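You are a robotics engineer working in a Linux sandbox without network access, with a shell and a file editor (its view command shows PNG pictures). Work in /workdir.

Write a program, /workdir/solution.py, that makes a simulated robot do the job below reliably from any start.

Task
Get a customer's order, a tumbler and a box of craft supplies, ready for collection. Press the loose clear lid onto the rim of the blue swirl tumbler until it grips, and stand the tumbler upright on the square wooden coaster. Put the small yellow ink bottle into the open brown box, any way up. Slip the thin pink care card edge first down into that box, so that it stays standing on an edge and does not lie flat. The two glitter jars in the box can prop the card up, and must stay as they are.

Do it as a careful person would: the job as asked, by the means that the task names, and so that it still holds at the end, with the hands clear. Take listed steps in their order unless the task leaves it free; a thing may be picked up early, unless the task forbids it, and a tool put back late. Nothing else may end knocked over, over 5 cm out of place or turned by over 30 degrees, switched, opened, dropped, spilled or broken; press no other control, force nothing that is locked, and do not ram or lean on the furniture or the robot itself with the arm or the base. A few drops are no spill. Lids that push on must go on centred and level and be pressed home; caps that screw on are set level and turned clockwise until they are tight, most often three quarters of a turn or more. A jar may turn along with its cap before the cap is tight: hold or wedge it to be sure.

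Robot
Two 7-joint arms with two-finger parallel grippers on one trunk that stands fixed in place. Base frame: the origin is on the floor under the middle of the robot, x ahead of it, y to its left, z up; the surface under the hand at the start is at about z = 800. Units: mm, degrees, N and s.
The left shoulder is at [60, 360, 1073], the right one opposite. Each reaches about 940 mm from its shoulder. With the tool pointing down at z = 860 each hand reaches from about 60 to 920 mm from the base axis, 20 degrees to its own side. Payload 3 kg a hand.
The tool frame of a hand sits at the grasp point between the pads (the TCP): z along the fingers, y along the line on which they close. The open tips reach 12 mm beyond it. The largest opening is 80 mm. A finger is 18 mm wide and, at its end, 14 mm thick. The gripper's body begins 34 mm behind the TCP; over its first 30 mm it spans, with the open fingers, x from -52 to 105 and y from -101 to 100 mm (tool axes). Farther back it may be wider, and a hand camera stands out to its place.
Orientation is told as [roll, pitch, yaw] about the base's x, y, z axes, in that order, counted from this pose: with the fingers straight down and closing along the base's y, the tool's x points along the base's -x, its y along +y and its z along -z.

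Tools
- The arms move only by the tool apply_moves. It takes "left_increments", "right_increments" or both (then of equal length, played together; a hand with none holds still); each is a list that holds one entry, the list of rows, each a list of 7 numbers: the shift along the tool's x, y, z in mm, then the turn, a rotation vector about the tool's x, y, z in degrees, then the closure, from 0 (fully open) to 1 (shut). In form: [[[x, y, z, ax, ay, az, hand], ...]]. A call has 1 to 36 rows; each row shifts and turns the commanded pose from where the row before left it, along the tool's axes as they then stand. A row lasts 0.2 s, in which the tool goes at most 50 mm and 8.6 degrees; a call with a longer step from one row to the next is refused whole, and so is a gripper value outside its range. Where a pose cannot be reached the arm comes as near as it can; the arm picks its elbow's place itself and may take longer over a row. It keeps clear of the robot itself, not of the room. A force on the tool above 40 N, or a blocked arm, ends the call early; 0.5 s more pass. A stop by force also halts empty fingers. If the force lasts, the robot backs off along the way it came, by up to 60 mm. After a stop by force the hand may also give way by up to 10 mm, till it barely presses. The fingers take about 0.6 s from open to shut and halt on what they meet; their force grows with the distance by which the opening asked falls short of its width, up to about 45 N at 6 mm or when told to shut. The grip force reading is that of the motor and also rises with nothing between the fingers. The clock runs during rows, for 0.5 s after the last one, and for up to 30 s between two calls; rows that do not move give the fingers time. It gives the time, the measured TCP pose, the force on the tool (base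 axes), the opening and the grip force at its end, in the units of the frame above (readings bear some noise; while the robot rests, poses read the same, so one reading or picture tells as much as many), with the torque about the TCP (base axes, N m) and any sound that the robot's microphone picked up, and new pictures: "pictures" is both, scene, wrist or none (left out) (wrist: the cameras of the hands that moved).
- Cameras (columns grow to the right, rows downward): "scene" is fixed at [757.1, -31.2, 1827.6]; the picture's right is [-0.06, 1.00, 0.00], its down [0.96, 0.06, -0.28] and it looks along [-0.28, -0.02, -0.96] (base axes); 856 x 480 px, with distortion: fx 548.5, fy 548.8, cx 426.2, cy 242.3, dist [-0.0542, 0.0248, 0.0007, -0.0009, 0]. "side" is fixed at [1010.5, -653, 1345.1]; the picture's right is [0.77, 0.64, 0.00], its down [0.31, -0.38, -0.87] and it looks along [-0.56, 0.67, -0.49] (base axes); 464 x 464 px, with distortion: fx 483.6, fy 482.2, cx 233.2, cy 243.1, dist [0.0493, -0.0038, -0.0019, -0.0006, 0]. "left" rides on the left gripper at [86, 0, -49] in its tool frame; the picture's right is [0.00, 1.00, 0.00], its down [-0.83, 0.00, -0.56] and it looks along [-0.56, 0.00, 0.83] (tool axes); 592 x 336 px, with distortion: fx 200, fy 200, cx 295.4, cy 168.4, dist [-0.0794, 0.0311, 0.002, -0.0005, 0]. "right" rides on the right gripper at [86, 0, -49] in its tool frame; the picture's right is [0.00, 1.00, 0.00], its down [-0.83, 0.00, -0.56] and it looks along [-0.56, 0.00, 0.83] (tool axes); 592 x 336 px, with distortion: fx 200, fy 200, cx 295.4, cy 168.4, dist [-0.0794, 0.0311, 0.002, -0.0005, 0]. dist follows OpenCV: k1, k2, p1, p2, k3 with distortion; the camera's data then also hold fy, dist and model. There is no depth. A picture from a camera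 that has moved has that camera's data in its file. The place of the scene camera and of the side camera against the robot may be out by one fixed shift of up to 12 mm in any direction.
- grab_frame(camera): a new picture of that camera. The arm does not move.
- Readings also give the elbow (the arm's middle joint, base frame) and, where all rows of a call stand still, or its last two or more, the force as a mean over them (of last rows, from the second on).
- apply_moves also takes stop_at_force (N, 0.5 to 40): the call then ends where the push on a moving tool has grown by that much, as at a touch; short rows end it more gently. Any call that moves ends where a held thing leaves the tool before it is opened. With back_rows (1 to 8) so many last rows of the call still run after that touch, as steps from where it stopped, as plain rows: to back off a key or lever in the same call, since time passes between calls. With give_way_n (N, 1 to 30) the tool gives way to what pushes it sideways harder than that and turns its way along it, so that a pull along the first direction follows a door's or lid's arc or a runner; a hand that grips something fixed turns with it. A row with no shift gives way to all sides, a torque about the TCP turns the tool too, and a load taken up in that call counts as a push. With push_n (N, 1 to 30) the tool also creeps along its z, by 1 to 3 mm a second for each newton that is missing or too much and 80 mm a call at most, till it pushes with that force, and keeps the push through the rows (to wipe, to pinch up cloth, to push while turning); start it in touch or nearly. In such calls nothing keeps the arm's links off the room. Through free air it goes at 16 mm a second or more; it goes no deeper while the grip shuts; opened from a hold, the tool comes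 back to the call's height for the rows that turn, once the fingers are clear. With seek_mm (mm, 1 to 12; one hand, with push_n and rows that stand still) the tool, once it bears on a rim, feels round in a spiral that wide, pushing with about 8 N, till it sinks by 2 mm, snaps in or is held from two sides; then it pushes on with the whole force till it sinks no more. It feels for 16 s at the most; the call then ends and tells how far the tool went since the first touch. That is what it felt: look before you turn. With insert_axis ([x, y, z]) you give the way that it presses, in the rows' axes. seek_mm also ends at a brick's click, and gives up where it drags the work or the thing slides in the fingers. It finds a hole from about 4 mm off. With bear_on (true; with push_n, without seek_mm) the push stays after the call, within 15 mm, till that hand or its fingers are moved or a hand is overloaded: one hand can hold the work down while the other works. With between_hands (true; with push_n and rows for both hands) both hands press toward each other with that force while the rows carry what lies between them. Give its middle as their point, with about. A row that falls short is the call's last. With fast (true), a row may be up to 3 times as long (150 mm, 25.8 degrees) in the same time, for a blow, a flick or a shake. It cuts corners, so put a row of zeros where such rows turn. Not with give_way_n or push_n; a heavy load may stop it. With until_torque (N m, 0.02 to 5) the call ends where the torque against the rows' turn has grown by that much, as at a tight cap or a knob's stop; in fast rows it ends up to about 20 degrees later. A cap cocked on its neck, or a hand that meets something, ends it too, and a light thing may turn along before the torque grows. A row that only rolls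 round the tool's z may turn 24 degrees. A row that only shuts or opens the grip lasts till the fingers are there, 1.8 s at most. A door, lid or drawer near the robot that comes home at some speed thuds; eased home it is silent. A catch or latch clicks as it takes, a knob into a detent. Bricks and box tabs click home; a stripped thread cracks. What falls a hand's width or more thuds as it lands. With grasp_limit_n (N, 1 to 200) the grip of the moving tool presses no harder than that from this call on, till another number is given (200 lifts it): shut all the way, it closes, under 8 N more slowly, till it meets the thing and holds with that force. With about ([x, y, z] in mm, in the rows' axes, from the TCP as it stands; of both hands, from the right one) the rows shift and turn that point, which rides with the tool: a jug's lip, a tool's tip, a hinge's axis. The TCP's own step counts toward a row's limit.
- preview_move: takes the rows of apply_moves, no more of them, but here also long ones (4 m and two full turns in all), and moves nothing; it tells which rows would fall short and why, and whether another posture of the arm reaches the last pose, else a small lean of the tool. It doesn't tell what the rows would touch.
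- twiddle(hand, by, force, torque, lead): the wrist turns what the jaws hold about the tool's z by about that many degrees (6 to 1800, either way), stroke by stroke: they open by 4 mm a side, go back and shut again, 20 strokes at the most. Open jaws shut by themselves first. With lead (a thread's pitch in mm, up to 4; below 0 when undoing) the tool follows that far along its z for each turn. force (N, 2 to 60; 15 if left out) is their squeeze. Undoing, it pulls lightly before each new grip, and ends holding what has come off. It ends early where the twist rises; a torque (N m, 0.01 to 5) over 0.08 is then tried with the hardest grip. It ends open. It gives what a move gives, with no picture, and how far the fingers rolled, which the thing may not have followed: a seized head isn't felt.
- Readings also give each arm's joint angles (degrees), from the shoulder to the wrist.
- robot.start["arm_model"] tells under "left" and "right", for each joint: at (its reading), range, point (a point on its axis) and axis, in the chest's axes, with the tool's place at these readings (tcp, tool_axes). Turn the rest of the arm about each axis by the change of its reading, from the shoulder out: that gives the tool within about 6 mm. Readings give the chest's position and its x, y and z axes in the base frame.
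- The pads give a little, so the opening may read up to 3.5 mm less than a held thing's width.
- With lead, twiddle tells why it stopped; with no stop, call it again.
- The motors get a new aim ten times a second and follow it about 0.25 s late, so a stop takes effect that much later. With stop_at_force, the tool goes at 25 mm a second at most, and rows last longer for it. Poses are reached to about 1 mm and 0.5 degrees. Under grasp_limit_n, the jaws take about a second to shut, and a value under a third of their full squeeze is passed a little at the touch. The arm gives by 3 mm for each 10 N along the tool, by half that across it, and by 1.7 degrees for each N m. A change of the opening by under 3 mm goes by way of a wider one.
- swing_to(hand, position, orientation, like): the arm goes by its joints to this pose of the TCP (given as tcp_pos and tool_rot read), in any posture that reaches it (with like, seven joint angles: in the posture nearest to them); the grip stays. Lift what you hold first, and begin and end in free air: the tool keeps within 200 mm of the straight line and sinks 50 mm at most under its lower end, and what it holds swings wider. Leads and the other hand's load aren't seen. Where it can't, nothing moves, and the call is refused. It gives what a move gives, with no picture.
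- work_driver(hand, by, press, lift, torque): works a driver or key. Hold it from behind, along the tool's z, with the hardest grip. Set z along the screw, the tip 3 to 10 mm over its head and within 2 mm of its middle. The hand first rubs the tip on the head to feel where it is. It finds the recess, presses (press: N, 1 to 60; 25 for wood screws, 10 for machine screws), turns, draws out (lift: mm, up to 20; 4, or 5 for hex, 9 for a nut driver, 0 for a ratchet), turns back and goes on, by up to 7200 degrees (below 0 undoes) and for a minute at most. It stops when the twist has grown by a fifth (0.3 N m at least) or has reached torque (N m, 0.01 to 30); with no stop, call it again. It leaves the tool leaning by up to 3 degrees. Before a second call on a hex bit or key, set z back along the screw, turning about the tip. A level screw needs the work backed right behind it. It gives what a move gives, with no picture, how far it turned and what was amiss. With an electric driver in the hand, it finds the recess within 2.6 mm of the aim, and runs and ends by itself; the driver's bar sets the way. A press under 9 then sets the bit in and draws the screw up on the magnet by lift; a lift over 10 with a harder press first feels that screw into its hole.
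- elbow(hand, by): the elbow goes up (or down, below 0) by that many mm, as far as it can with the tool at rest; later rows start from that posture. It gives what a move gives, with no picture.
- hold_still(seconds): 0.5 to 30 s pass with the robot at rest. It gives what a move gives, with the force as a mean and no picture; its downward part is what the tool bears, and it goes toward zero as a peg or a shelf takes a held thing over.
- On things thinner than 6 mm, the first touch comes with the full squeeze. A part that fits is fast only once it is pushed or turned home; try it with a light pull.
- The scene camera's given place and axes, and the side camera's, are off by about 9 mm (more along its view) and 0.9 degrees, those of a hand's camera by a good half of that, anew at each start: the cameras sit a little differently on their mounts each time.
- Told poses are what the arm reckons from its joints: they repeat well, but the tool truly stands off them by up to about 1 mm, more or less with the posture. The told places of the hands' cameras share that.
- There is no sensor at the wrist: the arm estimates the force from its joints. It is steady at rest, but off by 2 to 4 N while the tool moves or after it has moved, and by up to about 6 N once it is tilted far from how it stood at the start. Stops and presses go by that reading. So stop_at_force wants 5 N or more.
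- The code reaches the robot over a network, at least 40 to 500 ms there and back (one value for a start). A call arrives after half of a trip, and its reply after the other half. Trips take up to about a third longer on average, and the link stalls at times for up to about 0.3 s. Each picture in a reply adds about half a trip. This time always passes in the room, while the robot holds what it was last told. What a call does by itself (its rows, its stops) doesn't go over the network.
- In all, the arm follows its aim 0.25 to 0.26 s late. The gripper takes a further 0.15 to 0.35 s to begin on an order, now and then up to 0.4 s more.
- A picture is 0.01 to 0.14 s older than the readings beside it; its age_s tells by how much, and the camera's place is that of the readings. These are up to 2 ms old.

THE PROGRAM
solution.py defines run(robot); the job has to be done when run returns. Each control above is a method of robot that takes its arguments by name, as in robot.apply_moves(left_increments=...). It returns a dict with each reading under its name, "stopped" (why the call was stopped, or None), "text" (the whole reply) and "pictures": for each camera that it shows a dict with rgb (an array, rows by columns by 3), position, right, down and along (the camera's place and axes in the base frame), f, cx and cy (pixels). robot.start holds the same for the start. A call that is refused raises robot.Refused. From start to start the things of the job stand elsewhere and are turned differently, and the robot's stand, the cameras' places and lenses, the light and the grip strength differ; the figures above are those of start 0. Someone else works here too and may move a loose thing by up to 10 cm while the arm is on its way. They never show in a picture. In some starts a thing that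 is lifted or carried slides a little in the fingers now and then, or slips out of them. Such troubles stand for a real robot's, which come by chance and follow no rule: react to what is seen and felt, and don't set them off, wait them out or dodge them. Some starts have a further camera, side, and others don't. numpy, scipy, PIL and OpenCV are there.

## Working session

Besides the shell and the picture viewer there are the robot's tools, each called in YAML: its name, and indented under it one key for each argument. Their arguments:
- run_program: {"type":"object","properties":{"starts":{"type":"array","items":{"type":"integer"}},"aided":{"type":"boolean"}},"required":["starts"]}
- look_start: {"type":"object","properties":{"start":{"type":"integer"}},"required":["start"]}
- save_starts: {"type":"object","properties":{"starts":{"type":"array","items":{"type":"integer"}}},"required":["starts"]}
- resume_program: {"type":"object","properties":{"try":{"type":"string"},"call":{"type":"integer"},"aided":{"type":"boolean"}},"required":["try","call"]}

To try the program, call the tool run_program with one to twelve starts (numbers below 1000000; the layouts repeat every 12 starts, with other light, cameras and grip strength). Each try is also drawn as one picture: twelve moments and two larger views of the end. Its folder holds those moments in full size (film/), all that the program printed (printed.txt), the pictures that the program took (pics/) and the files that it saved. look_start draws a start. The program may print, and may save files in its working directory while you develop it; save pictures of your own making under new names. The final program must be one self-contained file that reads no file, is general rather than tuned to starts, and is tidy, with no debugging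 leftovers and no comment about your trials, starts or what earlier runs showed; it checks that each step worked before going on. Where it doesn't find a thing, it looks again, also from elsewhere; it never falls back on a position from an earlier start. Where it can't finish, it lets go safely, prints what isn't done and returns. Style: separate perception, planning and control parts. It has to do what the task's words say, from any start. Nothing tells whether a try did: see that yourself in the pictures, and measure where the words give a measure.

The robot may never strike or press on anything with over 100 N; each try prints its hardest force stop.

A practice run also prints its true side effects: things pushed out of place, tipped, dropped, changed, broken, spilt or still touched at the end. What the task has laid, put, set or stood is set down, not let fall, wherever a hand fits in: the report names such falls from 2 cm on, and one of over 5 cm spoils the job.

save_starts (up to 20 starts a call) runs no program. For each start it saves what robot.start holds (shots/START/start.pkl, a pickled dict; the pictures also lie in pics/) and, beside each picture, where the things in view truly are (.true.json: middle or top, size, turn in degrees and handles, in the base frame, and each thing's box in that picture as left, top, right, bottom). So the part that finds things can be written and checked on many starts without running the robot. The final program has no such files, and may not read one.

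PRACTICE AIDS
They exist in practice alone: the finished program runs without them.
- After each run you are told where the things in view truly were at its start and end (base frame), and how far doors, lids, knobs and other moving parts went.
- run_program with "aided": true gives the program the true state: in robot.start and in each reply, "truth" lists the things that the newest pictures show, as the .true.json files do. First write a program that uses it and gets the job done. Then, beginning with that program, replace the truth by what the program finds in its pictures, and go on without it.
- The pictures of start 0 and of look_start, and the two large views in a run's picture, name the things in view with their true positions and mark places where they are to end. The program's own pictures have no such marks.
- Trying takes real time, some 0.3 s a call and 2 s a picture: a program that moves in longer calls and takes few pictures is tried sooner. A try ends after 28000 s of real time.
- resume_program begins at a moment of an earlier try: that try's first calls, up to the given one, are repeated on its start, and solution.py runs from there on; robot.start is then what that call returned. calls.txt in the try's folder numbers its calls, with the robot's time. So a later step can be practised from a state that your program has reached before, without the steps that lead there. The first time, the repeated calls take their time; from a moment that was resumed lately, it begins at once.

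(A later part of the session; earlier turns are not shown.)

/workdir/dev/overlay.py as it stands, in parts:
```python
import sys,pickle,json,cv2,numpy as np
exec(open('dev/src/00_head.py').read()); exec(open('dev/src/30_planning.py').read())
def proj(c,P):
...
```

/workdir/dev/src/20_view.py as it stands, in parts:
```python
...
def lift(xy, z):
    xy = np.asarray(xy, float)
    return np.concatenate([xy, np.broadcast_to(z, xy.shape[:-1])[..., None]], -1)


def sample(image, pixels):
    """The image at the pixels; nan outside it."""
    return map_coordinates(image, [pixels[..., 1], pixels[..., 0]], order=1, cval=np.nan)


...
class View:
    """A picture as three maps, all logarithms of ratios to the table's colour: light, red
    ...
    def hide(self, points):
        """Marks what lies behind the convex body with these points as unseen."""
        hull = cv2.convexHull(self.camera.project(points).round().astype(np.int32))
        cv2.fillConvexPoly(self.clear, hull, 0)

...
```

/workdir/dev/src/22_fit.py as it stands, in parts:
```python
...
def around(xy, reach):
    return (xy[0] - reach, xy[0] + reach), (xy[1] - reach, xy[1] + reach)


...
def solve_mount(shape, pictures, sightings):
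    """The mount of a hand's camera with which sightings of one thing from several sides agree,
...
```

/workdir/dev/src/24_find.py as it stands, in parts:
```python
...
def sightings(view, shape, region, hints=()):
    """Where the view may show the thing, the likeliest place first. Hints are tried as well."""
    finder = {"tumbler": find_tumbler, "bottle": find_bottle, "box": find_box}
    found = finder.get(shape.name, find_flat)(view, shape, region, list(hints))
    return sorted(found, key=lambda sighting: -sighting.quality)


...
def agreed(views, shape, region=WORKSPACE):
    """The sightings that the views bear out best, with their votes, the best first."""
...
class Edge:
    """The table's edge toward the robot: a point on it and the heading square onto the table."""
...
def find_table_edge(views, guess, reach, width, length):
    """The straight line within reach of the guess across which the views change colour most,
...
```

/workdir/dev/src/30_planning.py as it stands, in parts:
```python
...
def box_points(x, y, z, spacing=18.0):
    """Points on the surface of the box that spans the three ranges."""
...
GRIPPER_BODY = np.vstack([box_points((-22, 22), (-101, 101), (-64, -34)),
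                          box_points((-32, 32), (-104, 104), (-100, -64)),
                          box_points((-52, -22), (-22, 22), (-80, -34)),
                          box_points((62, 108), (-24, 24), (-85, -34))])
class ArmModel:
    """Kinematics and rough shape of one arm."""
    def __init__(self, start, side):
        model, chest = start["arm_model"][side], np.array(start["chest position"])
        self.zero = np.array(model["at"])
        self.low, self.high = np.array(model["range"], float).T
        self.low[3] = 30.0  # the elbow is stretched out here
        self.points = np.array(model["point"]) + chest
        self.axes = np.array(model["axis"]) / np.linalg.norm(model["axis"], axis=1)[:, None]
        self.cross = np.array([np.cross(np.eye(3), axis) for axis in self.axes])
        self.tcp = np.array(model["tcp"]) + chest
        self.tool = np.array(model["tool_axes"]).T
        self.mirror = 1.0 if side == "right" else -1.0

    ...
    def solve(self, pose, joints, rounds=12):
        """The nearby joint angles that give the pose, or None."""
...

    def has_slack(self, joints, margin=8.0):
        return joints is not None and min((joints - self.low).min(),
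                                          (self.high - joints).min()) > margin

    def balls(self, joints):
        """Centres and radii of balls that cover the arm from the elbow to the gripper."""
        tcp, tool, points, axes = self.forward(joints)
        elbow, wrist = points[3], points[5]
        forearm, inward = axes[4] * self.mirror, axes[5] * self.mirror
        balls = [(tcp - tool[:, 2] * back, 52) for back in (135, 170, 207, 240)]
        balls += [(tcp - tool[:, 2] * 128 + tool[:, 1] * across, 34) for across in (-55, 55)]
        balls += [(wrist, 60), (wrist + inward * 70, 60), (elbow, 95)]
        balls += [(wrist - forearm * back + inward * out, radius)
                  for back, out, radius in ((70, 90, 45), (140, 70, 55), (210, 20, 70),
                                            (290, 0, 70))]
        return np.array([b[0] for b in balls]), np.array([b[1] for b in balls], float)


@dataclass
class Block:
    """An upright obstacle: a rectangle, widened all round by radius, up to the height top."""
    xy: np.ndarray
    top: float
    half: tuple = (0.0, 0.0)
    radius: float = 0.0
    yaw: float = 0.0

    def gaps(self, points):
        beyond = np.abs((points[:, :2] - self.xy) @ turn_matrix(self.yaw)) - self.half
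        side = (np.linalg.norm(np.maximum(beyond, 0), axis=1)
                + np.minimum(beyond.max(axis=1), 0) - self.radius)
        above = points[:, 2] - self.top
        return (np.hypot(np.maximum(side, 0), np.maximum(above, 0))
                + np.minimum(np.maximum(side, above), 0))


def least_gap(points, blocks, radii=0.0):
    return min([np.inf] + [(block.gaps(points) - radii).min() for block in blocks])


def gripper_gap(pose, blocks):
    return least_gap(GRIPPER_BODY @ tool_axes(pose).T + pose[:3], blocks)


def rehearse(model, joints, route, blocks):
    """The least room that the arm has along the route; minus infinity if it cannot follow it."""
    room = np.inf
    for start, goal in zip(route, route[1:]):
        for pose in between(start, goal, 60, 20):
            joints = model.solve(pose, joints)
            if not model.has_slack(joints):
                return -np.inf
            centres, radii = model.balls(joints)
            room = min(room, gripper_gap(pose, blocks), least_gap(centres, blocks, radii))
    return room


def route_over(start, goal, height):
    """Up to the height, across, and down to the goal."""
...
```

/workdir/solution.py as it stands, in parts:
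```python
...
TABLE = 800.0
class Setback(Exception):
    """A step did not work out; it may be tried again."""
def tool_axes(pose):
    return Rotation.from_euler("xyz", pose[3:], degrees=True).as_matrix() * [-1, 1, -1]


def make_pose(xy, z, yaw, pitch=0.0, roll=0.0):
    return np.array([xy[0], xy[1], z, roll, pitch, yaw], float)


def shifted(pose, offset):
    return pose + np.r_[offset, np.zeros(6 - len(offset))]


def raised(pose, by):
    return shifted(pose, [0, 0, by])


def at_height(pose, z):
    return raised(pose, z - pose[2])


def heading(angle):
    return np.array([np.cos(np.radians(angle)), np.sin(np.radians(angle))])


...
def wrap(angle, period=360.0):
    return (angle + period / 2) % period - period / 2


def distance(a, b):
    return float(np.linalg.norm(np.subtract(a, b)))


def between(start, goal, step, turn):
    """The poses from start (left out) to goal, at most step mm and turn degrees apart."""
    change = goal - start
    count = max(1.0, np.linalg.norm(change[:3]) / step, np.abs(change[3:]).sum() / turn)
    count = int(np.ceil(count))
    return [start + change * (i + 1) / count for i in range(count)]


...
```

```bash
cd /workdir/dev; python - <<'E'
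s=open('src/30_planning.py').read()
s=s[:s.index('def least_gap')]+'''@dataclass
class Balls:
    """An obstacle made of balls."""
    centres: np.ndarray
    radii: np.ndarray

    def gaps(self, points):
        return (np.linalg.norm(points[:, None] - self.centres, axis=2) - self.radii).min(axis=1)


def least_gap(points, obstacles, radii=0.0):
    return min([np.inf] + [(obstacle.gaps(points) - radii).min() for obstacle in obstacles])


def gripper_gap(pose, obstacles):
    return least_gap(GRIPPER_BODY @ tool_axes(pose).T + pose[:3], obstacles)


def rehearse(model, joints, route, obstacles):
    """The least room that the arm has along the route; minus infinity if it cannot follow it."""
    room = np.inf
    for start, goal in zip(route, route[1:]):
        for pose in between(start, goal, 60, 20):
            joints = model.solve(pose, joints)
            if not model.has_slack(joints):
                return -np.inf
            centres, radii = model.balls(joints)
            room = min(room, gripper_gap(pose, obstacles), least_gap(centres, obstacles, radii))
    return room


CLUTTER = TABLE + 120  # what is carried stays above this, to clear the things that are not tracked
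EMPTY = 50.0  # how far an empty hand is taken to hang down from its grasp point


def route_over(start, goal, blocks, hang):
    """The way up, across and down for a hand whose load hangs down that far."""
    change = np.abs(goal - start)
    if np.hypot(*change[:2]) < 20 and change[3:].max() < 5:
        return [goal]
    line = lift(np.linspace(start[:2], goal[:2], 12), TABLE)
    height = hang + max([CLUTTER] + [b.top + 15 for b in blocks if b.gaps(line).min() < 140])
    return [at_height(start, max(height, start[2])), at_height(goal, max(height, goal[2])), goal]


def route_through(start, stops, blocks, hang):
    """The way to the first stop with an empty hand, and on to the others with the load."""
    route = [start]
    for i, stop in enumerate(stops):
        route += route_over(route[-1], stop, blocks, hang if i else EMPTY)
    return route


def grip_pose(point, yaw, pitch=0.0, roll=0.0, ahead=0.0):
    """The pose at which the point lies on the tool's axis, that far ahead of the grasp point."""
    pose = make_pose(point, point[2], yaw, pitch, roll)
    return shifted(pose, -ahead * tool_axes(pose)[:, 2])


def windings(yaw, period=360.0):
    """The yaws within the wrist's range that are the same as this one, the least wound first."""
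    return sorted((y for y in wrap(yaw, period) + period * np.arange(-4, 5) if abs(y) < 225), key=abs)


def stances(pitches):
    """Yaws and pitches with which to take hold of a round thing, the plainest first."""
    return [(yaw, pitch) for pitch in pitches for yaw in windings(0.0, 15.0) if abs(yaw) <= 180]

'''
s=s.replace('''    def balls(self, joints):
        """Centres and radii of balls that cover the arm from the elbow to the gripper."""''','''    def balls(self, joints):
        """Centres and radii of balls that cover the arm from the elbow to the gripper."""''')
s=s.replace("self.mirror = 1.0 if side == \"right\" else -1.0","self.mirror = 1.0 if side == \"right\" else -1.0")
open('src/30_planning.py','w').write(s)
E
cat > src/40_control.py <<'E'

# ----------------------------------------------------------------------------------------------
# Control
# ----------------------------------------------------------------------------------------------

OPEN = 80.0


class Hand:
    """One arm with its gripper and camera, and their newest readings."""

    def __init__(self, robot, side):
        self.robot, self.side = robot, side
        self.outward = 1.0 if side == "left" else -1.0
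        self.model = ArmModel(robot.start, side)
        self.mount = None  # of the camera, once measured
        self.opening = OPEN  # as last asked for
        self.load = None  # the corners of what it holds, in the tool's axes
        self.sounds = ""
        self.read(robot.start, np.zeros(6))

    def read(self, reply, expected):
        self.pose = np.r_[reply[self.side + "_tcp_pos"], reply[self.side + "_tool_rot"]]
        self.pose[3:] = expected[3:] + wrap(self.pose[3:] - expected[3:])
        self.joints = np.array(reply[self.side + "_joint angles"])
        self.width = reply[self.side + "_width"]
        self.force = np.array(reply[self.side + "_force"])
        self.sounds += str(reply.get("heard", ""))
        self.stopped = reply["stopped"]

    def play(self, poses, **options):
        """One call through the poses."""
        rows = []
        for start, goal in zip([self.pose] + poses, poses):
            axes = tool_axes(start)
            turn = Rotation.from_matrix(axes.T @ tool_axes(goal)).as_rotvec(degrees=True)
            rows.append(np.r_[axes.T @ (goal - start)[:3], turn, 1 - self.opening / OPEN].tolist())
        reply = self.robot.apply_moves(**{self.side + "_increments": [rows]}, **options)
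        self.read(reply, (self.pose + poses[-1]) / 2)

    def follow(self, route, step=40.0, turn=7.0, **options):
        """Moves through the route's poses. Tells whether nothing stopped it."""
        poses = []
        for goal in route:
            poses += between(poses[-1] if poses else self.pose, goal, step, turn)
        for i in range(0, len(poses), 30):
            self.play(poses[i:i + 30], **options)
            if self.stopped:
                return False
        return True

    def move(self, *route, step=40.0, turn=7.0, **options):
        """Moves through free air."""
        if not self.follow(route, step, turn, **options):
            raise Setback(f"the {self.side} hand was stopped: {self.stopped}")
        if distance(self.pose[:3], route[-1][:3]) > 12:
            raise Setback(f"the {self.side} hand did not get where it should")

    def settle(self, pose, within=0.4):
        """Moves to a pose close by and trims what is left over."""
        self.move(pose, step=15)
        for _ in range(3):
            if distance(self.pose[:2], pose[:2]) > within or np.abs(self.pose - pose)[3:].max() > 0.4:
                self.play([self.pose + 0.7 * (pose - self.pose)])

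    def lower(self, by, force=6.0, step=4.0):
        """Goes straight down until it meets something. Tells whether it did."""
        return not self.follow([raised(self.pose, -by)], step, stop_at_force=force)

    def rise(self, by, step=20.0):
        self.move(raised(self.pose, by), step=step)

    def swing(self, pose, like):
        try:
            reply = self.robot.swing_to(hand=self.side, position=pose[:3].tolist(),
                                        orientation=wrap(pose[3:]).tolist(), like=list(map(float, like)))
        except self.robot.Refused as refusal:
            raise Setback(f"the {self.side} arm cannot swing round: {refusal}") from refusal
        self.read(reply, pose)
        if self.stopped:
            raise Setback(f"the {self.side} hand was stopped: {self.stopped}")

    def open(self, opening=OPEN):
        self.opening, self.load = opening, None
        self.play([self.pose])

    def grip(self, force, widths):
        """Shuts the fingers on a thing whose width is in that range."""
        self.opening = 0.0
        self.play([self.pose], grasp_limit_n=force)
        self.play([self.pose] * 2)
        self.check_hold(widths)

    def check_hold(self, widths):
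        if not widths[0] <= self.width <= widths[1]:
            raise Setback(f"the {self.side} hand does not hold the thing ({self.width} mm)")

    def carry(self, block, low):
        """Notes that the hand now holds this upright thing, whose underside is that high."""
        ring = block.xy + heading(np.arange(0, 360, 30.0)).T * block.radius
        corners = np.vstack([lift(ring, low), lift(ring, block.top)])
        self.load = (corners - self.pose[:3]) @ tool_axes(self.pose)

    def picture(self):
        return self.robot.grab_frame(camera=self.side)["pictures"][self.side]

    def view(self, picture=None):
        """What the hand's camera sees now, but for the hand itself and its load."""
        view = View(picture or self.picture(), self.mount)
        inner, slack = self.width / 2, 7.0 if self.mount is None else 2.5
        parts = [box_points((-30, 24), (-100, 100), (-40, -33), 200)]
        for sign in (-1, 1):
            tip = box_points((-9 - slack, 9 + slack), (inner - slack, inner + 15 + slack),
                             (-6, 12 + slack), 50)
            root = box_points((-12, 12 + slack), (inner - slack, inner + 28 + slack), (-34, -30), 50)
            parts.append(np.vstack([tip, root]) * [1, sign, 1])
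        for part in parts + ([] if self.load is None else [self.load]):
            view.hide(part @ tool_axes(self.pose).T + self.pose[:3])
        return view

    def as_obstacle(self):
        centres, radii = self.model.balls(self.joints)
        gripper = np.array([[0, -70, -60], [0, 70, -60], [0, 0, -30], [80, 0, -60]])
        return Balls(np.vstack([centres, gripper @ tool_axes(self.pose).T + self.pose[:3]]),
                     np.r_[radii, [55] * len(gripper)])

E
cat > src/50_bench.py <<'E'

# ----------------------------------------------------------------------------------------------
# The job
# ----------------------------------------------------------------------------------------------

class Bench:
    """The two hands and what is known of the table: finds things, and gets hands to them."""

    def __init__(self, robot):
        self.robot = robot
        self.hands = [Hand(robot, "right"), Hand(robot, "left")]
        self.places = {}  # by the thing's name, for those that stand loose on the table
        self.jars = []
        self.mistaken = []  # names and spots at which a closer look found nothing
        self.survey_views = []

    # What is in the way

    def blocks(self, *but):
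        """The things on the table as obstacles, but for those named."""
        forms = {"tumbler": dict(top=RIM.top + 8, radius=TUMBLER_RADIUS),
                 "box": dict(top=JAR.top, half=BOX.half),
                 "coaster": dict(top=COASTER.top, half=COASTER.half),
                 "bottle": dict(top=TABLE + 90, radius=15.0)}
        return [Block(place[:2], yaw=place[2], **forms[name])
                for name, place in self.places.items() if name in forms and name not in but]

    def other(self, hand):
        return self.hands[hand is self.hands[0]]

    def nearest_hands(self, xy):
        return sorted(self.hands, key=lambda hand: distance(hand.model.points[0, :2], xy))

    def choose(self, options, wanted=20.0, hang=EMPTY, but=()):
        """Of the options (a hand and the poses that it is to visit), the first that leaves the
        wanted room all the way, or else the roomiest."""
        blocks, best, most = self.blocks(*but), None, 4.0
        for hand, stops in options:
            if min(gripper_gap(stop, blocks) for stop in stops) <= most:
                continue
            if not all(hand.model.may_reach(stop) for stop in stops):
                continue
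            room = rehearse(hand.model, hand.joints, route_through(hand.pose, stops, blocks, hang), blocks)
            if room >= wanted:
                return hand, stops
            if room > most + 1:
                best, most = (hand, stops), room
        if best is None:
            raise Setback("no way to reach it was found")
        return best

    # Getting about

    def park(self, hand):
        rest = make_pose((420, 450 * hand.outward), TABLE + 400, 0)
        if distance(hand.pose, rest) > 20:
            hand.move(*route_over(hand.pose, rest, self.blocks(), EMPTY))

    def travel(self, hand, pose, hang=EMPTY):
        self.park(self.other(hand))
        hand.move(*route_over(hand.pose, pose, self.blocks(), hang))

    # Finding things

    def fixed_views(self):
        return [View(self.robot.grab_frame(camera=name)["pictures"][name])
                for name in ("scene",) if name in self.robot.start["pictures"]]

    def survey(self):
        """Looks over the table with the arms out of the way."""
        for hand in self.hands:
            self.park(hand)
        self.survey_views = [hand.view() for hand in self.hands] + self.fixed_views()

    def outlooks(self):
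        """Further views of the table, one by one."""
        for xy, yaw in (((430, 150), 0), ((430, -200), 0), ((600, 380), -60), ((600, -420), 60),
                        ((660, 100), -140), ((660, -220), 140)):
            hand = self.nearest_hands(xy)[0]
            self.travel(hand, make_pose(xy, TABLE + 300, yaw))
            yield hand.view()

    def pick_out(self, shape, views, votes):
        """Notes the place on which the views agree, if there is one."""
        for count, sighting in agreed(views, shape):
            if count >= votes and not any(name == shape.name and distance(xy, sighting.place[:2]) < 40
                                          for name, xy in self.mistaken):
                self.note(shape, sighting)
                return True
        return False

    def note(self, shape, sighting):
        self.places[shape.name] = sighting.place
        if sighting.jars:
            self.jars = sighting.jars

    def find(self, shape):
        """The thing's place; it is searched for if it is not known."""
        if shape.name not in self.places:
            self.survey()
            views, outlooks = list(self.survey_views), self.outlooks()
            while not self.pick_out(shape, views, 0.8):
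                view = next(outlooks, None)
                if view is None:
                    if self.pick_out(shape, views, 0.3):
                        break
                    raise Setback(f"the {shape.name} is nowhere to be seen")
                views.append(view)
        return self.places[shape.name]

    def sight(self, view, shape, least=0.6):
        """The thing in a close view, looked for round its last place."""
        if shape is not RIM and "tumbler" in self.places:
            view.hide(upright_corners(self.places["tumbler"], TUMBLER_RADIUS + 2, TABLE, RIM.top + 8))
        last = self.places[shape.name]
        found = sightings(view, shape, around(last, 130), [last])
        if not found or found[0].quality < least:
            return None
        if shape.half[0]:
            period = 90 if shape is COASTER else 180
            yaw = last[2] + wrap(found[0].place[2] - last[2], period)
            if abs(yaw - found[0].place[2]) > 1:
                again = fit(view, shape, np.r_[found[0].place[:2], yaw], (2,))
                found[0].place, found[0].edges = again.place, again.edges
        return found[0]

    def track(self, hand, shape, picture=None):
        """Takes the thing's place from the hand's camera. Tells by how much it has changed."""
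        last = self.places[shape.name]
        sighting = self.sight(hand.view(picture), shape)
        if sighting is None:
            self.mistaken.append((shape.name, self.places.pop(shape.name)[:2]))
            raise Setback(f"the {shape.name} is not where it was thought to be")
        self.note(shape, sighting)
        return sighting.place - last

    def calibrate(self, hand, shape):
        """Measures how the hand's camera sits, from pictures of one thing taken all round."""
        if hand.mount is not None:
            return
        self.find(shape)
        pictures, seen = [], []
        low = max(shape.top + 43, TABLE + 160)
        for yaw, z in ((0, low + 100), (-45, low), (60, low), (165, low)):
            xy = self.places[shape.name][:2]
            _, (pose,) = self.choose((hand, [make_pose(xy + heading(turned) * back, z + up, turned)])
                                     for up in (0, 50, 110) for back in (0, 30, -30)
                                     for turned in -hand.outward * yaw + np.array([0, 20, -20]))
            self.travel(hand, pose)
            hand.play([hand.pose])
            pictures.append(hand.picture())
            self.track(hand, shape, pictures[-1])
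            seen.append(self.sight(hand.view(pictures[-1]), shape))
        mount, place, miss = solve_mount(shape, pictures, seen)
        if miss < 1.5:
            seen = [fit(View(picture, mount), shape, place, (3, 2)) for picture in pictures]
            mount, place, miss = solve_mount(shape, pictures, seen)
        if not miss < 1.0:
            raise Setback(f"the pictures of the {shape.name} do not agree")
        hand.mount, self.places[shape.name] = mount, place

    def approach(self, shape, plan, above, hang=EMPTY):
        """Brings a hand over the first of the poses that plan gives, and looks. If the thing is
        elsewhere by then, it plans anew. Gives the hand and that pose, set right by the look."""
        for _ in range(4):
            hand, stops = plan()
            self.travel(hand, raised(stops[0], above), hang)
            hand.play([hand.pose])
            change = self.track(hand, shape)
            if np.hypot(*change[:2]) < 10 and abs(change[2]) < 3:
                return hand, shifted(stops[0], change[:2])
        raise Setback(f"the {shape.name} does not keep still")

    def confirm(self, hand, shape, within=4.0):
        """A last look from close by, to see that the thing has not been moved."""
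        place = self.places[shape.name]
        sighting = fit(hand.view(), shape, place, (4, 3, 2))
        if sighting.quality < 0.3 or distance(sighting.place[:2], place[:2]) > within:
            raise Setback(f"the {shape.name} has been moved")

E
cat > src/60_job.py <<'E'

LID_WIDTHS, TUMBLER_WIDTHS = (70.0, 77.0), (67.0, 77.0)
BOTTLE_WIDTHS, CARD_WIDTHS = (8.0, 31.0), (0.6, 4.0)
FINGERTIP = 12.3  # beyond the grasp point
LID_GRIP = 9.5  # the middle of the lid's brim is held this far beyond the grasp point
BRIM = 4.0  # from the brim's middle to its faces


class Job(Bench):
    """The steps of the job. Each raises Setback unless it has seen or felt that it worked."""

    def begin(self):
        first = [hand.view(self.robot.start["pictures"][hand.side]) for hand in self.hands]
        self.note_all(first + [View(self.robot.start["pictures"]["scene"])], [RIM])
        self.survey()
        self.note_all(first + self.survey_views, (RIM, LID, COASTER, BOX, CAP, CARD))
        self.edge = find_table_edge(self.survey_views, Edge(np.array([400.0, 0.0]), 0.0), 130, 12, 900)

    def note_all(self, views, shapes):
        for shape in shapes:
            self.pick_out(shape, views, 0.8)

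    # The lid

    def plan_lid(self):
        lid, rim = self.find(LID), self.find(RIM)
        return self.choose(
            (hand, [grip_pose(lift(lid[:2], LID.top - BRIM), yaw, pitch, ahead=LID_GRIP),
                    grip_pose(lift(rim[:2], RIM.top + BRIM), yaw, pitch, ahead=LID_GRIP)])
            for pitches in ((0,), (10, -10), (20, -20)) for hand in self.nearest_hands(rim[:2])
            for yaw, pitch in stances(pitches))

    def take_lid(self):
        def plan():
            self.calibrate(self.plan_lid()[0], RIM)
            return self.plan_lid()

        hand, grasp = self.approach(LID, plan, 130)
        hand.open()
        hand.settle(raised(grasp, 45))
        self.confirm(hand, LID)
        hand.settle(raised(grasp, 18))
        if hand.lower(hand.pose[2] - grasp[2], force=8):
            raise Setback("the fingers came down on the lid")
        hand.settle(grasp)
        hand.grip(200, LID_WIDTHS)
        axes, lid = tool_axes(hand.pose), self.places.pop("lid")
        middle = (lift(lid[:2], LID.top - BRIM) - hand.pose[:3]) @ axes * [1, 0, 1]
        hand.carry(Block(lid[:2], LID.top, radius=LID.radius + 1), TABLE)
        hand.rise(30, step=10)
        hand.check_hold(LID_WIDTHS)
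        return hand, grasp, middle

    def seat_lid(self, hand, grasp, middle):
        def seat():
            pose = make_pose(self.places["tumbler"], RIM.top + BRIM, grasp[5], grasp[4])
            return shifted(pose, -tool_axes(pose) @ middle)

        self.approach(RIM, lambda: (hand, [shifted(seat(), heading(grasp[5]) * 35)]), 75)
        hand.check_hold(LID_WIDTHS)
        hand.move(raised(seat(), 30))
        hand.settle(raised(seat(), 12))
        hand.lower(16, force=5, step=1)
        print("seat height", hand.pose[2] - seat()[2], hand.pose[:2] - seat()[:2])
        if hand.pose[2] - seat()[2] > 2.0:
            hand.play([hand.pose] * 5, push_n=10, seek_mm=5,
                      insert_axis=(tool_axes(hand.pose).T @ [0, 0, -1]).tolist())
            print("seek height", hand.pose[2] - seat()[2], hand.pose[:2] - seat()[:2], hand.stopped)
        if hand.pose[2] - seat()[2] > 2.0:
            raise Setback("the lid does not go into the rim")
        hand.open()
        hand.rise(40)

    def press_lid(self):
        rim = self.places["tumbler"]
        top = lift(rim[:2], RIM.top + 2 * BRIM)
        hand, (touch,) = self.choose((hand, [grip_pose(top, yaw, pitch, ahead=FINGERTIP)])
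                                     for hand in self.nearest_hands(rim[:2]) if hand.mount is not None
                                     for yaw, pitch in [(hand.pose[5], 0)] + stances((0, 15, -15)))
        self.travel(hand, raised(touch, 25))
        hand.open(0.0)
        hand.settle(raised(touch, 12), within=1.0)
        if not hand.lower(20, step=2):
            raise Setback("the lid is not on the tumbler")
        height = hand.pose[2] - touch[2]
        print("press height", height, hand.sounds)
        if height < 3.0:
            hand.follow([raised(hand.pose, -6)] * 3, step=2)
            print("pressed", hand.pose[2] - touch[2], hand.force, hand.sounds)
        hand.move(raised(touch, 30), step=10)
        hand.open()
        if height >= 3.0:
            raise Setback("the lid stands proud of the rim")

    def close_tumbler(self):
        self.seat_lid(*self.take_lid())
        self.press_lid()

    # The tumbler

    def plan_tumbler(self):
        rim, coaster = self.find(RIM), self.find(COASTER)
        body = self.blocks("box", "coaster", "bottle")

        def options():
            for pitches in ((0,), (15, -15), (30, -30), (40, -40), (48, -48)):
                for hand in self.nearest_hands(coaster[:2]):
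                    for yaw, pitch in stances(pitches):
                        grasps = (grip_pose(lift(rim[:2], RIM.top - depth), yaw, pitch, ahead=5 * bool(pitch))
                                  for depth in range(17, 5, -2))
                        grasp = next((g for g in grasps if gripper_gap(g, body) > 4), None)
                        if grasp is not None:
                            yield hand, [grasp, shifted(grasp, lift(coaster[:2] - rim[:2], COASTER.top - TABLE))]

        return self.choose(options(), hang=205, but=["tumbler"])

    def stand_tumbler(self):
        def plan():
            self.calibrate(self.plan_tumbler()[0], RIM)
            return self.plan_tumbler()

        hand, grasp = self.approach(RIM, plan, 70)
        hand.open()
        hand.settle(raised(grasp, 42))
        if hand.lower(hand.pose[2] - grasp[2], force=6):
            raise Setback("the fingers came down on the tumbler")
        hand.grip(200, TUMBLER_WIDTHS)
        rim = self.places.pop("tumbler")
        hand.carry(Block(rim[:2], RIM.top + 8, radius=TUMBLER_RADIUS + 1), TABLE)
        hang = grasp[2] - TABLE
        hand.rise(20, step=7)

        def stand():
            return shifted(grasp, lift(self.places["coaster"][:2] - rim[:2], COASTER.top - TABLE))

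        self.approach(COASTER, lambda: (hand, [stand()]), CLUTTER - COASTER.top, hang)
        hand.check_hold(TUMBLER_WIDTHS)
        hand.settle(raised(stand(), 30), within=1.0)
        if not hand.lower(36, force=5, step=3):
            raise Setback("the tumbler did not come to stand")
        print("stand height", hand.pose[2] - stand()[2])
        self.places["tumbler"] = np.r_[self.places["coaster"][:2], 0]
        hand.open()
        hand.rise(75, step=15)
        change = self.track(hand, RIM)
        print("tumbler off the coaster's middle", change)
        if np.hypot(*change[:2]) > 12:
            raise Setback("the tumbler stands off the coaster's middle")

    # The bottle

    def plan_bottle_berth(self, hands):
        box = self.find(BOX)
        ends = [box[:2] + heading(box[2]) * side * (BOX.half[0] - 30) for side in (-1, 1)]
        return self.choose(((hand, [make_pose(end, TABLE + 68, yaw)])
                            for hand in hands
                            for end in sorted(ends, key=lambda e: distance(e, hand.model.points[0, :2]))
                            for yaw in windings(box[2], 180)), wanted=7)

    def pack_bottle(self):
        def plan():
            bottle = self.find(CAP)
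            hand, (berth,) = self.plan_bottle_berth(self.nearest_hands(bottle[:2]))
            self.calibrate(hand, CARD)
            return self.choose(((hand, [make_pose(bottle, TABLE + 64, yaw)])
                                for yaw, _ in [(berth[5], 0)] + stances((0,))), but=["bottle"])

        hand, grasp = self.approach(CAP, plan, 100)
        hand.open(50.0)
        hand.settle(raised(grasp, 48), within=1.0)
        self.confirm(hand, CAP)
        if hand.lower(hand.pose[2] - grasp[2], force=8):
            raise Setback("the fingers came down on the bottle")
        hand.grip(25, BOTTLE_WIDTHS)
        hand.carry(Block(self.places.pop("bottle")[:2], TABLE + 90, radius=16.0), TABLE)
        hand.rise(20, step=10)
        _, berth = self.approach(BOX, lambda: self.plan_bottle_berth([hand]), 140, hang=70)
        hand.check_hold(BOTTLE_WIDTHS)
        hand.settle(raised(berth, 25), within=1.0)
        if not hand.lower(30, force=5, step=3):
            raise Setback("the bottle did not come to stand")
        print("bottle height", hand.pose[2] - berth[2])
        hand.open(38.0)
        hand.rise(90)

    # The card

    def plan_pinch(self):
        """The hand that is to take the card, and the card's place at the table's edge for that."""
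        card, edge = self.find(CARD), self.edge
        table = Block(edge.point + heading(edge.inward) * 1000, TABLE, (1000.0, 2000.0), yaw=edge.inward)
        abreast = card[:2] + heading(edge.inward) * (OVERHUNG - edge.depth(card[:2]))
        for hand in self.nearest_hands(card[:2]):
            for aside, slant in itertools.product(sorted(range(-240, 241, 30), key=abs), (20, 28, 12)):
                place = np.r_[abreast + heading(edge.inward + 90) * aside, edge.inward + slant * hand.outward]
                route = pinch_route(hand, place)
                joints = hand.model.solve(route[0], LEVEL_POSTURE, rounds=40)
                if (hand.model.has_slack(joints, 12) and 100 < place[1] * hand.outward < 320
                        and rehearse(hand.model, joints, route, self.blocks()) > 25
                        and gripper_gap(route[-1], [table]) > 8):
                    return hand, place
        raise Setback("there is no room at the table's edge to take the card")

    def slide_card(self, hand, goal, spread):
        """Presses both fingertips on the card and slides it to the goal: spread along it, so that
        it turns with them, or close together across it."""
        def plan():
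            card = self.places["card"]
            turn = wrap(goal[2] - card[2], 180) if spread else 0.0
            inward = heading(self.edge.inward + wrap(card[2] - self.edge.inward, 180))
            offset = inward * (0 if spread else 25)
            return self.choose(((hand, [make_pose(card[:2] + offset, CARD.top + FINGERTIP, yaw),
                                        make_pose(goal[:2] + offset, CARD.top + FINGERTIP, yaw + 1.08 * turn)])
                                for yaw in windings(card[2] + 90 * spread, 180)), wanted=15)

        self.approach(CARD, plan, 110)
        _, (start, end) = plan()
        hand.open(OPEN if spread else 30.0)
        hand.settle(raised(start, 12), within=1.0)
        if not hand.lower(20, step=2):
            raise Setback("the fingers did not meet the card")
        hand.follow([raised(hand.pose, -3.5)], step=2)
        print("slide", spread, hand.pose[2], hand.force)
        done = hand.follow([at_height(end, hand.pose[2])], step=10, turn=4)
        self.places["card"] = self.places["card"] + (hand.pose - start)[[0, 1, 5]]
        hand.rise(10, step=5)
        hand.rise(100)
        self.track(hand, CARD)
        print("card at", self.places["card"], "goal", goal, done)

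    def offer_card(self):
        """Slides the card to where it juts out over the table's edge."""
        hand = self.plan_pinch()[0]
        self.calibrate(hand, CARD)
        self.measure_edge(hand)
        for _ in range(8):
            hand, goal = self.plan_pinch()
            card = self.places["card"]
            askew = abs(wrap(goal[2] - card[2], 180))
            astray = abs((goal - card)[:2] @ heading(self.edge.inward + 90))
            depth = self.edge.depth(card[:2])
            if askew < 8 and astray < 20 and abs(depth - OVERHUNG) < 3:
                return hand, np.r_[card[:2], goal[2] + wrap(card[2] - goal[2], 180)]
            inside = shifted_place(goal, heading(self.edge.inward) * (75 - OVERHUNG))
            if askew < 7:
                self.slide_card(hand, goal, spread=False)
            elif depth > 12 + 55 * abs(heading(card[2]) @ heading(self.edge.inward)) + 9 and depth < 90:
                self.slide_card(hand, inside, spread=True)
            else:
                self.slide_card(hand, inside, spread=False)
        raise Setback("the card will not slide to the table's edge")

    def measure_edge(self, hand):
        card = self.places["card"][:2]
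        spot = card - heading(self.edge.inward) * self.edge.depth(card)
        _, (pose,) = self.choose((hand, [make_pose(spot + heading(self.edge.inward) * 95, z, self.edge.inward, 25)])
                                 for z in (TABLE + 160, TABLE + 280))
        self.travel(hand, pose)
        hand.play([hand.pose])
        edge = find_table_edge([hand.view()], Edge(spot, self.edge.inward), 30, 4, 400)
        if edge is None:
            raise Setback("the table's edge does not show")
        self.edge = edge
        print("edge", edge)

    def plan_card_slot(self, hand):
        box = self.find(BOX)
        middle = np.mean(self.jars, axis=0)
        middle = box[:2] + heading(box[2]) * ((middle - box[:2]) @ heading(box[2]))
        sides = sorted((heading(box[2] + turn) for turn in (90, -90)), key=lambda side: side[0])

        def options():
            for side, lean in itertools.product(sides, (6.0, -6.0)):
                foot = lift(middle + side * (34.5 + 0.75 * lean), TABLE + 4 + 10)
                for yaw in windings(box[2], 180):
                    roll = lean * np.sign(side @ heading(yaw + 90))
                    yield hand, [grip_pose(foot, yaw, roll=roll, ahead=2 * CARD.half[0] - PINCH_DEPTH)]

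        def with_entry():
            for _, (slot,) in options():
                if hand.model.may_reach(backed(slot, 125)):
                    yield hand, [slot]

        return self.choose(with_entry())

    def pack_card(self):
        hand, card = self.offer_card()
        route = pinch_route(hand, card)
        self.travel(hand, make_pose(route[0][:2], TABLE + 220, route[0][5]))
        hand.open(30.0)
        hand.swing(route[0], LEVEL_POSTURE)
        hand.move(route[1], step=25)
        hand.settle(route[1], within=1.0)
        hand.move(route[2], step=5, stop_at_force=8)
        hand.grip(200, CARD_WIDTHS)
        self.places.pop("card")
        hand.rise(20, step=7)
        over = shifted(route[2], lift(heading(card[2]) * 70, 220))
        hand.move(at_height(route[2], over[2]), over)
        upright = make_pose(over[:2] + heading(card[2]) * 30, TABLE + 250, -90 * hand.outward)
        hand.swing(upright, hand.model.solve(upright, DOWN_POSTURE, rounds=40))
        hand.check_hold(CARD_WIDTHS)
        self.approach(BOX, lambda: (hand, [backed(self.plan_card_slot(hand)[1][0], 125)]), 0, hang=120)
        _, (slot,) = self.plan_card_slot(hand)
        hand.settle(backed(slot, 100), within=1.0)
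        hand.check_hold(CARD_WIDTHS)
        hand.move(slot, step=8)
        hand.open(40.0)
        hand.move(backed(slot, 100), step=15)
        hand.view()

    def recover(self):
        for hand in self.hands:
            if hand.load is None:
                hand.follow([raised(hand.pose, 30)])


OVERHUNG = 25.0  # how far inside the table's edge the card's middle lies when it is taken
PINCH_DEPTH = 14.0
LEVEL_POSTURE = np.array([40.0, 40, 10, 145, -110, 100, 90])
DOWN_POSTURE = np.array([15.0, 10, 5, 100, 0, 75, -60])


def shifted_place(place, offset):
    return place + np.r_[offset, 0]


def backed(pose, by):
    return shifted(pose, -by * tool_axes(pose)[:, 2])


def pinch_route(hand, card):
    pinch = grip_pose(lift(card[:2], TABLE + 1), card[2] - 90 * hand.outward, roll=90 * hand.outward,
                      ahead=CARD.half[0] - PINCH_DEPTH)
    return [raised(backed(pinch, 50), 150), backed(pinch, 50), pinch]


def run(robot):
    job = Job(robot)
    job.begin()
    for step in (job.close_tumbler, job.stand_tumbler, job.pack_bottle, job.pack_card):
        for attempt in range(3):
            try:
                step()
                break
            except Setback as setback:
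                print("SETBACK", step.__name__, setback)
                if any(hand.opening == 0 for hand in job.hands):
                    return
                job.recover()
        else:
            return
    for hand in job.hands:
        job.park(hand)
    job.fixed_views()
E
python - <<'E'
s=open('src/30_planning.py').read()
s=s.replace('''    def has_slack(''','''    def may_reach(self, pose):
        """A quick test that rules out poses that are plainly too far off."""
        axis = tool_axes(pose)[:, 2]
        offset = pose[:3] - 207 * axis - self.points[0]
        along = offset @ axis
        return np.hypot(along, np.sqrt(offset @ offset - along ** 2) - 88) < 712

    def has_slack(''')
open('src/30_planning.py','w').write(s)
s=open('src/20_view.py').read()
s=s.replace('''def sample(''','''def upright_corners(xy, radius, low, top):
    """Points round both ends of an upright cylinder."""
    ring = xy[:2] + heading(np.arange(0, 360, 20.0)).T * radius
    return np.vstack([lift(ring, low), lift(ring, top)])


def sample(''')
open('src/20_view.py','w').write(s)
s=open('src/40_control.py').read()
a=s.index('    def carry('); b=s.index('    def picture(')
s=s[:a]+'''    def carry(self, corners):
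        """Notes that the hand now holds the thing with these corners."""
        self.load = (corners - self.pose[:3]) @ tool_axes(self.pose)

'''+s[b:]
open('src/40_control.py','w').write(s)
s=open('src/60_job.py').read()
s=s.replace('hand.carry(Block(lid[:2], LID.top, radius=LID.radius + 1), TABLE)','hand.carry(upright_corners(lid, LID.radius + 1, TABLE + 6, LID.top))')
s=s.replace('hand.carry(Block(rim[:2], RIM.top + 8, radius=TUMBLER_RADIUS + 1), TABLE)','hand.carry(upright_corners(rim, TUMBLER_RADIUS + 1, TABLE, RIM.top + 8))')
s=s.replace('hand.carry(Block(self.places.pop("bottle")[:2], TABLE + 90, radius=16.0), TABLE)','hand.carry(upright_corners(self.places.pop("bottle"), 16, TABLE, TABLE + 90))')
open('src/60_job.py','w').write(s)
E
cat > hook.py <<'E'


# ---- development hook ----
import pickle, traceback, builtins
np.set_printoptions(precision=1, suppress=True, linewidth=200)
_NAMES={'blue swirl tumbler':'tumbler','tumbler lid':'lid','wooden coaster':'coaster','yellow ink bottle':'bottle','packing box':'box','care card':'card'}
_out=open('trace.txt','w'); _true={}; _state={'n':0}; _views=[]
def print(*a):
    builtins.print('[%d]'%_state['n'],*a,file=_out,flush=True)
    if a and str(a[0]).startswith(('SETBACK','Not done','EVENT')): builtins.print('[%d]'%_state['n'],*a)
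class _Spy:
    def __init__(s,robot): s._r=robot; s.start=robot.start; s.Refused=robot.Refused; s.last=robot.start; s.see(robot.start,'start'); s.rel={}
    def see(s,r,name):
        if 'left_tcp_pos' in r: s.last=r
        for t in r.get('truth',[]):
            if t['name'] in _NAMES and 'centre' in t:
                k=_NAMES[t['name']]; now=np.array([*t['centre'],t['yaw'],t['tilt']],float); old=_true.get(k); _true[k]=now
                if old is not None and (distance(old[:3],now[:3])>1.5 or abs(wrap(old[3]-now[3]))>2 or abs(old[4]-now[4])>1):
                    rel=''
                    for side in ('left','right'):
                        p=np.r_[s.last[side+'_tcp_pos'],s.last[side+'_tool_rot']]
                        if distance(p[:3],now[:3])<130: rel+=f" in {side} {(now[:3]-p[:3])@tool_axes(p)} w {s.last[side+'_width']}"
                    print('      true',k,now,rel)
        if r.get('stopped') or r.get('heard'): print('      ',name,'stopped:',r.get('stopped'),'heard:',r.get('heard'))
        if 'out of reach' in r.get('text',''): print('EVENT out of reach')
    def __getattr__(s,name):
        f=getattr(s._r,name)
        def call(**kw):
            r=f(**kw); _state['n']+=1; s.see(r,name)
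            if 'seek_mm' in kw: print([l for l in r['text'].split('\n') if not l.startswith(('left','right','chest','time'))])
            return r
        return call
_sight=Bench.sight
def _sight2(self,view,shape,*a,**k):
    last=self.places[shape.name].copy(); r=_sight(self,view,shape,*a,**k); t=_true.get(shape.name)
    print('   see',shape.name,None if r is None else (r.place, 'q %.2f'%r.quality,'err',None if t is None else r.place[:2]-t[:2]))
    p=dict(view.camera.picture); p['png']=cv2.imencode('.png',p.pop('rgb'))[1]
    _views.append(dict(n=_state['n'],shape=shape.name,pic=p,last=last,true=dict(_true),clear=cv2.imencode('.png',view.clear)[1],position=view.camera.position,axes=view.camera.axes))
    return r
Bench.sight=_sight2
_travel=Bench.travel
def _travel2(self,hand,pose,*a,**k):
    _travel(self,hand,pose,*a,**k); print('   at',hand.side,hand.pose,hand.joints.round())
Bench.travel=_travel2
_run=run
def run(robot):
    try: _run(_Spy(robot))
    finally:
        print('END',{k:v for k,v in _true.items()}); pickle.dump(_views,open('views.pkl','wb'))
E
cat > build.sh <<'E'
#!/bin/bash
cd /workdir; cat dev/src/*.py > solution.py; [ "$1" = final ] || cat dev/hook.py >> solution.py; python -m py_compile solution.py && wc -l solution.py; rm -rf __pycache__
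E
chmod +x build.sh; ./build.sh
```

```text
1345 solution.py
```

run_program:
  starts: [28,25]
  aided: true

```text
start 28: the program ran to its end; ended at 199 s after 108 calls; force stops 0; side effects: none; picture: runs/014_start28/film.png
truly, at the start (base frame, mm): blue swirl tumbler middle [539.0, -324.0, 908.0], turned -177.0 degrees; wooden coaster middle [654.0, -236.0, 806.0], turned -85.0 degrees; yellow ink bottle middle [620.0, 290.0, 843.0], turned 0.0 degrees; packing box middle [700.0, 50.0, 844.0], turned -90.0 degrees; care card middle [560.0, 140.0, 801.0], turned -66.0 degrees; gift carton top [700.0, 50.0, 804.0], turned -90.0 degrees; lid middle [700.0, 95.0, 887.0], turned -90.0 degrees; ink bottle cap middle [620.0, 290.0, 873.0], turned 0.0 degrees; lid middle [700.0, 5.0, 887.0], turned -90.0 degrees; glitter jar middle [700.0, 95.0, 847.0], turned -90.0 degrees; glitter jar middle [700.0, 5.0, 847.0], turned -90.0 degrees
truly, at the end (base frame, mm): blue swirl tumbler middle [539.0, -324.0, 908.0], turned -177.0 degrees; wooden coaster middle [654.0, -236.0, 806.0], turned -85.0 degrees; yellow ink bottle middle [620.0, 290.0, 843.0], turned 0.0 degrees; packing box middle [700.0, 50.0, 844.0], turned -90.0 degrees; care card middle [560.0, 140.0, 801.0], turned -66.0 degrees; gift carton top [700.0, 50.0, 804.0], turned -90.0 degrees; tumbler lid middle [539.0, -324.0, 1018.0], turned -90.0 degrees; ink bottle cap middle [765.0, -246.0, 873.0], turned -86.0 degrees; ink bottle cap middle [761.0, -301.0, 873.0], turned -71.0 degrees; ink bottle cap middle [760.0, -358.0, 873.0], turned -70.0 degrees; white ink bottle middle [765.0, -246.0, 843.0], turned -86.0 degrees; ink bottle cap middle [847.0, -273.0, 873.0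], turned -89.0 degrees; teal ink bottle middle [761.0, -301.0, 843.0], turned -71.0 degrees; lid middle [700.0, 5.0, 887.0], turned -90.0 degrees; ink bottle cap middle [763.0, -419.0, 873.0], turned -90.0 degrees; blue ink bottle middle [760.0, -358.0, 843.0], turned -70.0 degrees
truly, parts that move: turner switch turns from -12 (shut) to 12 (open) degrees: -12 at the start, -12 to -12 on the way, -12 at the end; drive socket turns from 0 (shut) to 360 (open) degrees: 0 at the start, 0 to 0 on the way, 0 at the end
[58] SETBACK stand_tumbler the tumbler is not where it was thought to be
[82] SETBACK stand_tumbler the tumbler is nowhere to be seen
[106] SETBACK stand_tumbler the tumbler is nowhere to be seen

start 25: the program ran to its end; ended at 177 s after 102 calls; force stops 0; side effects: none; picture: runs/014_start25/film.png
truly, at the start (base frame, mm): blue swirl tumbler middle [525.0, 62.0, 908.0], turned 29.0 degrees; wooden coaster middle [940.0, -269.0, 806.0], turned -126.0 degrees; yellow ink bottle middle [570.0, 290.0, 843.0], turned 0.0 degrees; packing box middle [650.0, 50.0, 844.0], turned -90.0 degrees; care card middle [470.0, 257.0, 801.0], turned 134.0 degrees; gift carton top [650.0, 50.0, 804.0], turned -90.0 degrees; ink bottle cap middle [570.0, 290.0, 873.0], turned 0.0 degrees; ink bottle cap middle [715.0, -246.0, 873.0], turned -86.0 degrees; ink bottle cap middle [711.0, -301.0, 873.0], turned -71.0 degrees; ink bottle cap middle [710.0, -358.0, 873.0], turned -70.0 degrees; ink bottle cap middle [797.0, -273.0, 873.0], turned -89.0 degrees; turner switch middle [850.0, 354.0, 941.0], turned to -12.0 degrees (shut -12.0, open 12.0); white ink bottle middle [715.0, -246.0, 843.0], turned -86.0 degrees; lid middle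 [650.0, 95.0, 887.0], turned -90.0 degrees; ink bottle cap middle [713.0, -419.0, 873.0], turned -90.0 degrees; lid middle [650.0, 5.0, 887.0], turned -90.0 degrees
truly, at the end (base frame, mm): blue swirl tumbler middle [525.0, 62.0, 908.0], turned 29.0 degrees; wooden coaster middle [940.0, -269.0, 806.0], turned -126.0 degrees; yellow ink bottle middle [570.0, 290.0, 843.0], turned 0.0 degrees; packing box middle [650.0, 50.0, 844.0], turned -90.0 degrees; care card middle [470.0, 257.0, 801.0], turned 134.0 degrees; gift carton top [650.0, 50.0, 804.0], turned -90.0 degrees; ink bottle cap middle [715.0, -246.0, 873.0], turned -86.0 degrees; ink bottle cap middle [711.0, -301.0, 873.0], turned -71.0 degrees; ink bottle cap middle [797.0, -273.0, 873.0], turned -89.0 degrees; ink bottle cap middle [710.0, -358.0, 873.0], turned -70.0 degrees; white ink bottle middle [715.0, -246.0, 843.0], turned -86.0 degrees; teal ink bottle middle [711.0, -301.0, 843.0], turned -71.0 degrees; lid middle [650.0, 5.0, 887.0], turned -90.0 degrees; tumbler lid middle [525.0, 62.0, 1018.0], turned -91.0 degrees; ink bottle cap middle [713.0, -419.0, 873.0], turned -90.0 degrees; red ink bottle middle [797.0, -273.0, 843.0], turned -89.0 degrees
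truly, parts that move: turner switch turns from -12 (shut) to 12 (open) degrees: -12 at the start, -12 to -12 on the way, -12 at the end; drive socket turns from 0 (shut) to 360 (open) degrees: 0 at the start, 0 to 0 on the way, 0 at the end
[52] SETBACK stand_tumbler the tumbler is not where it was thought to be
[76] SETBACK stand_tumbler the tumbler is nowhere to be seen
[100] SETBACK stand_tumbler the tumbler is nowhere to be seen
```

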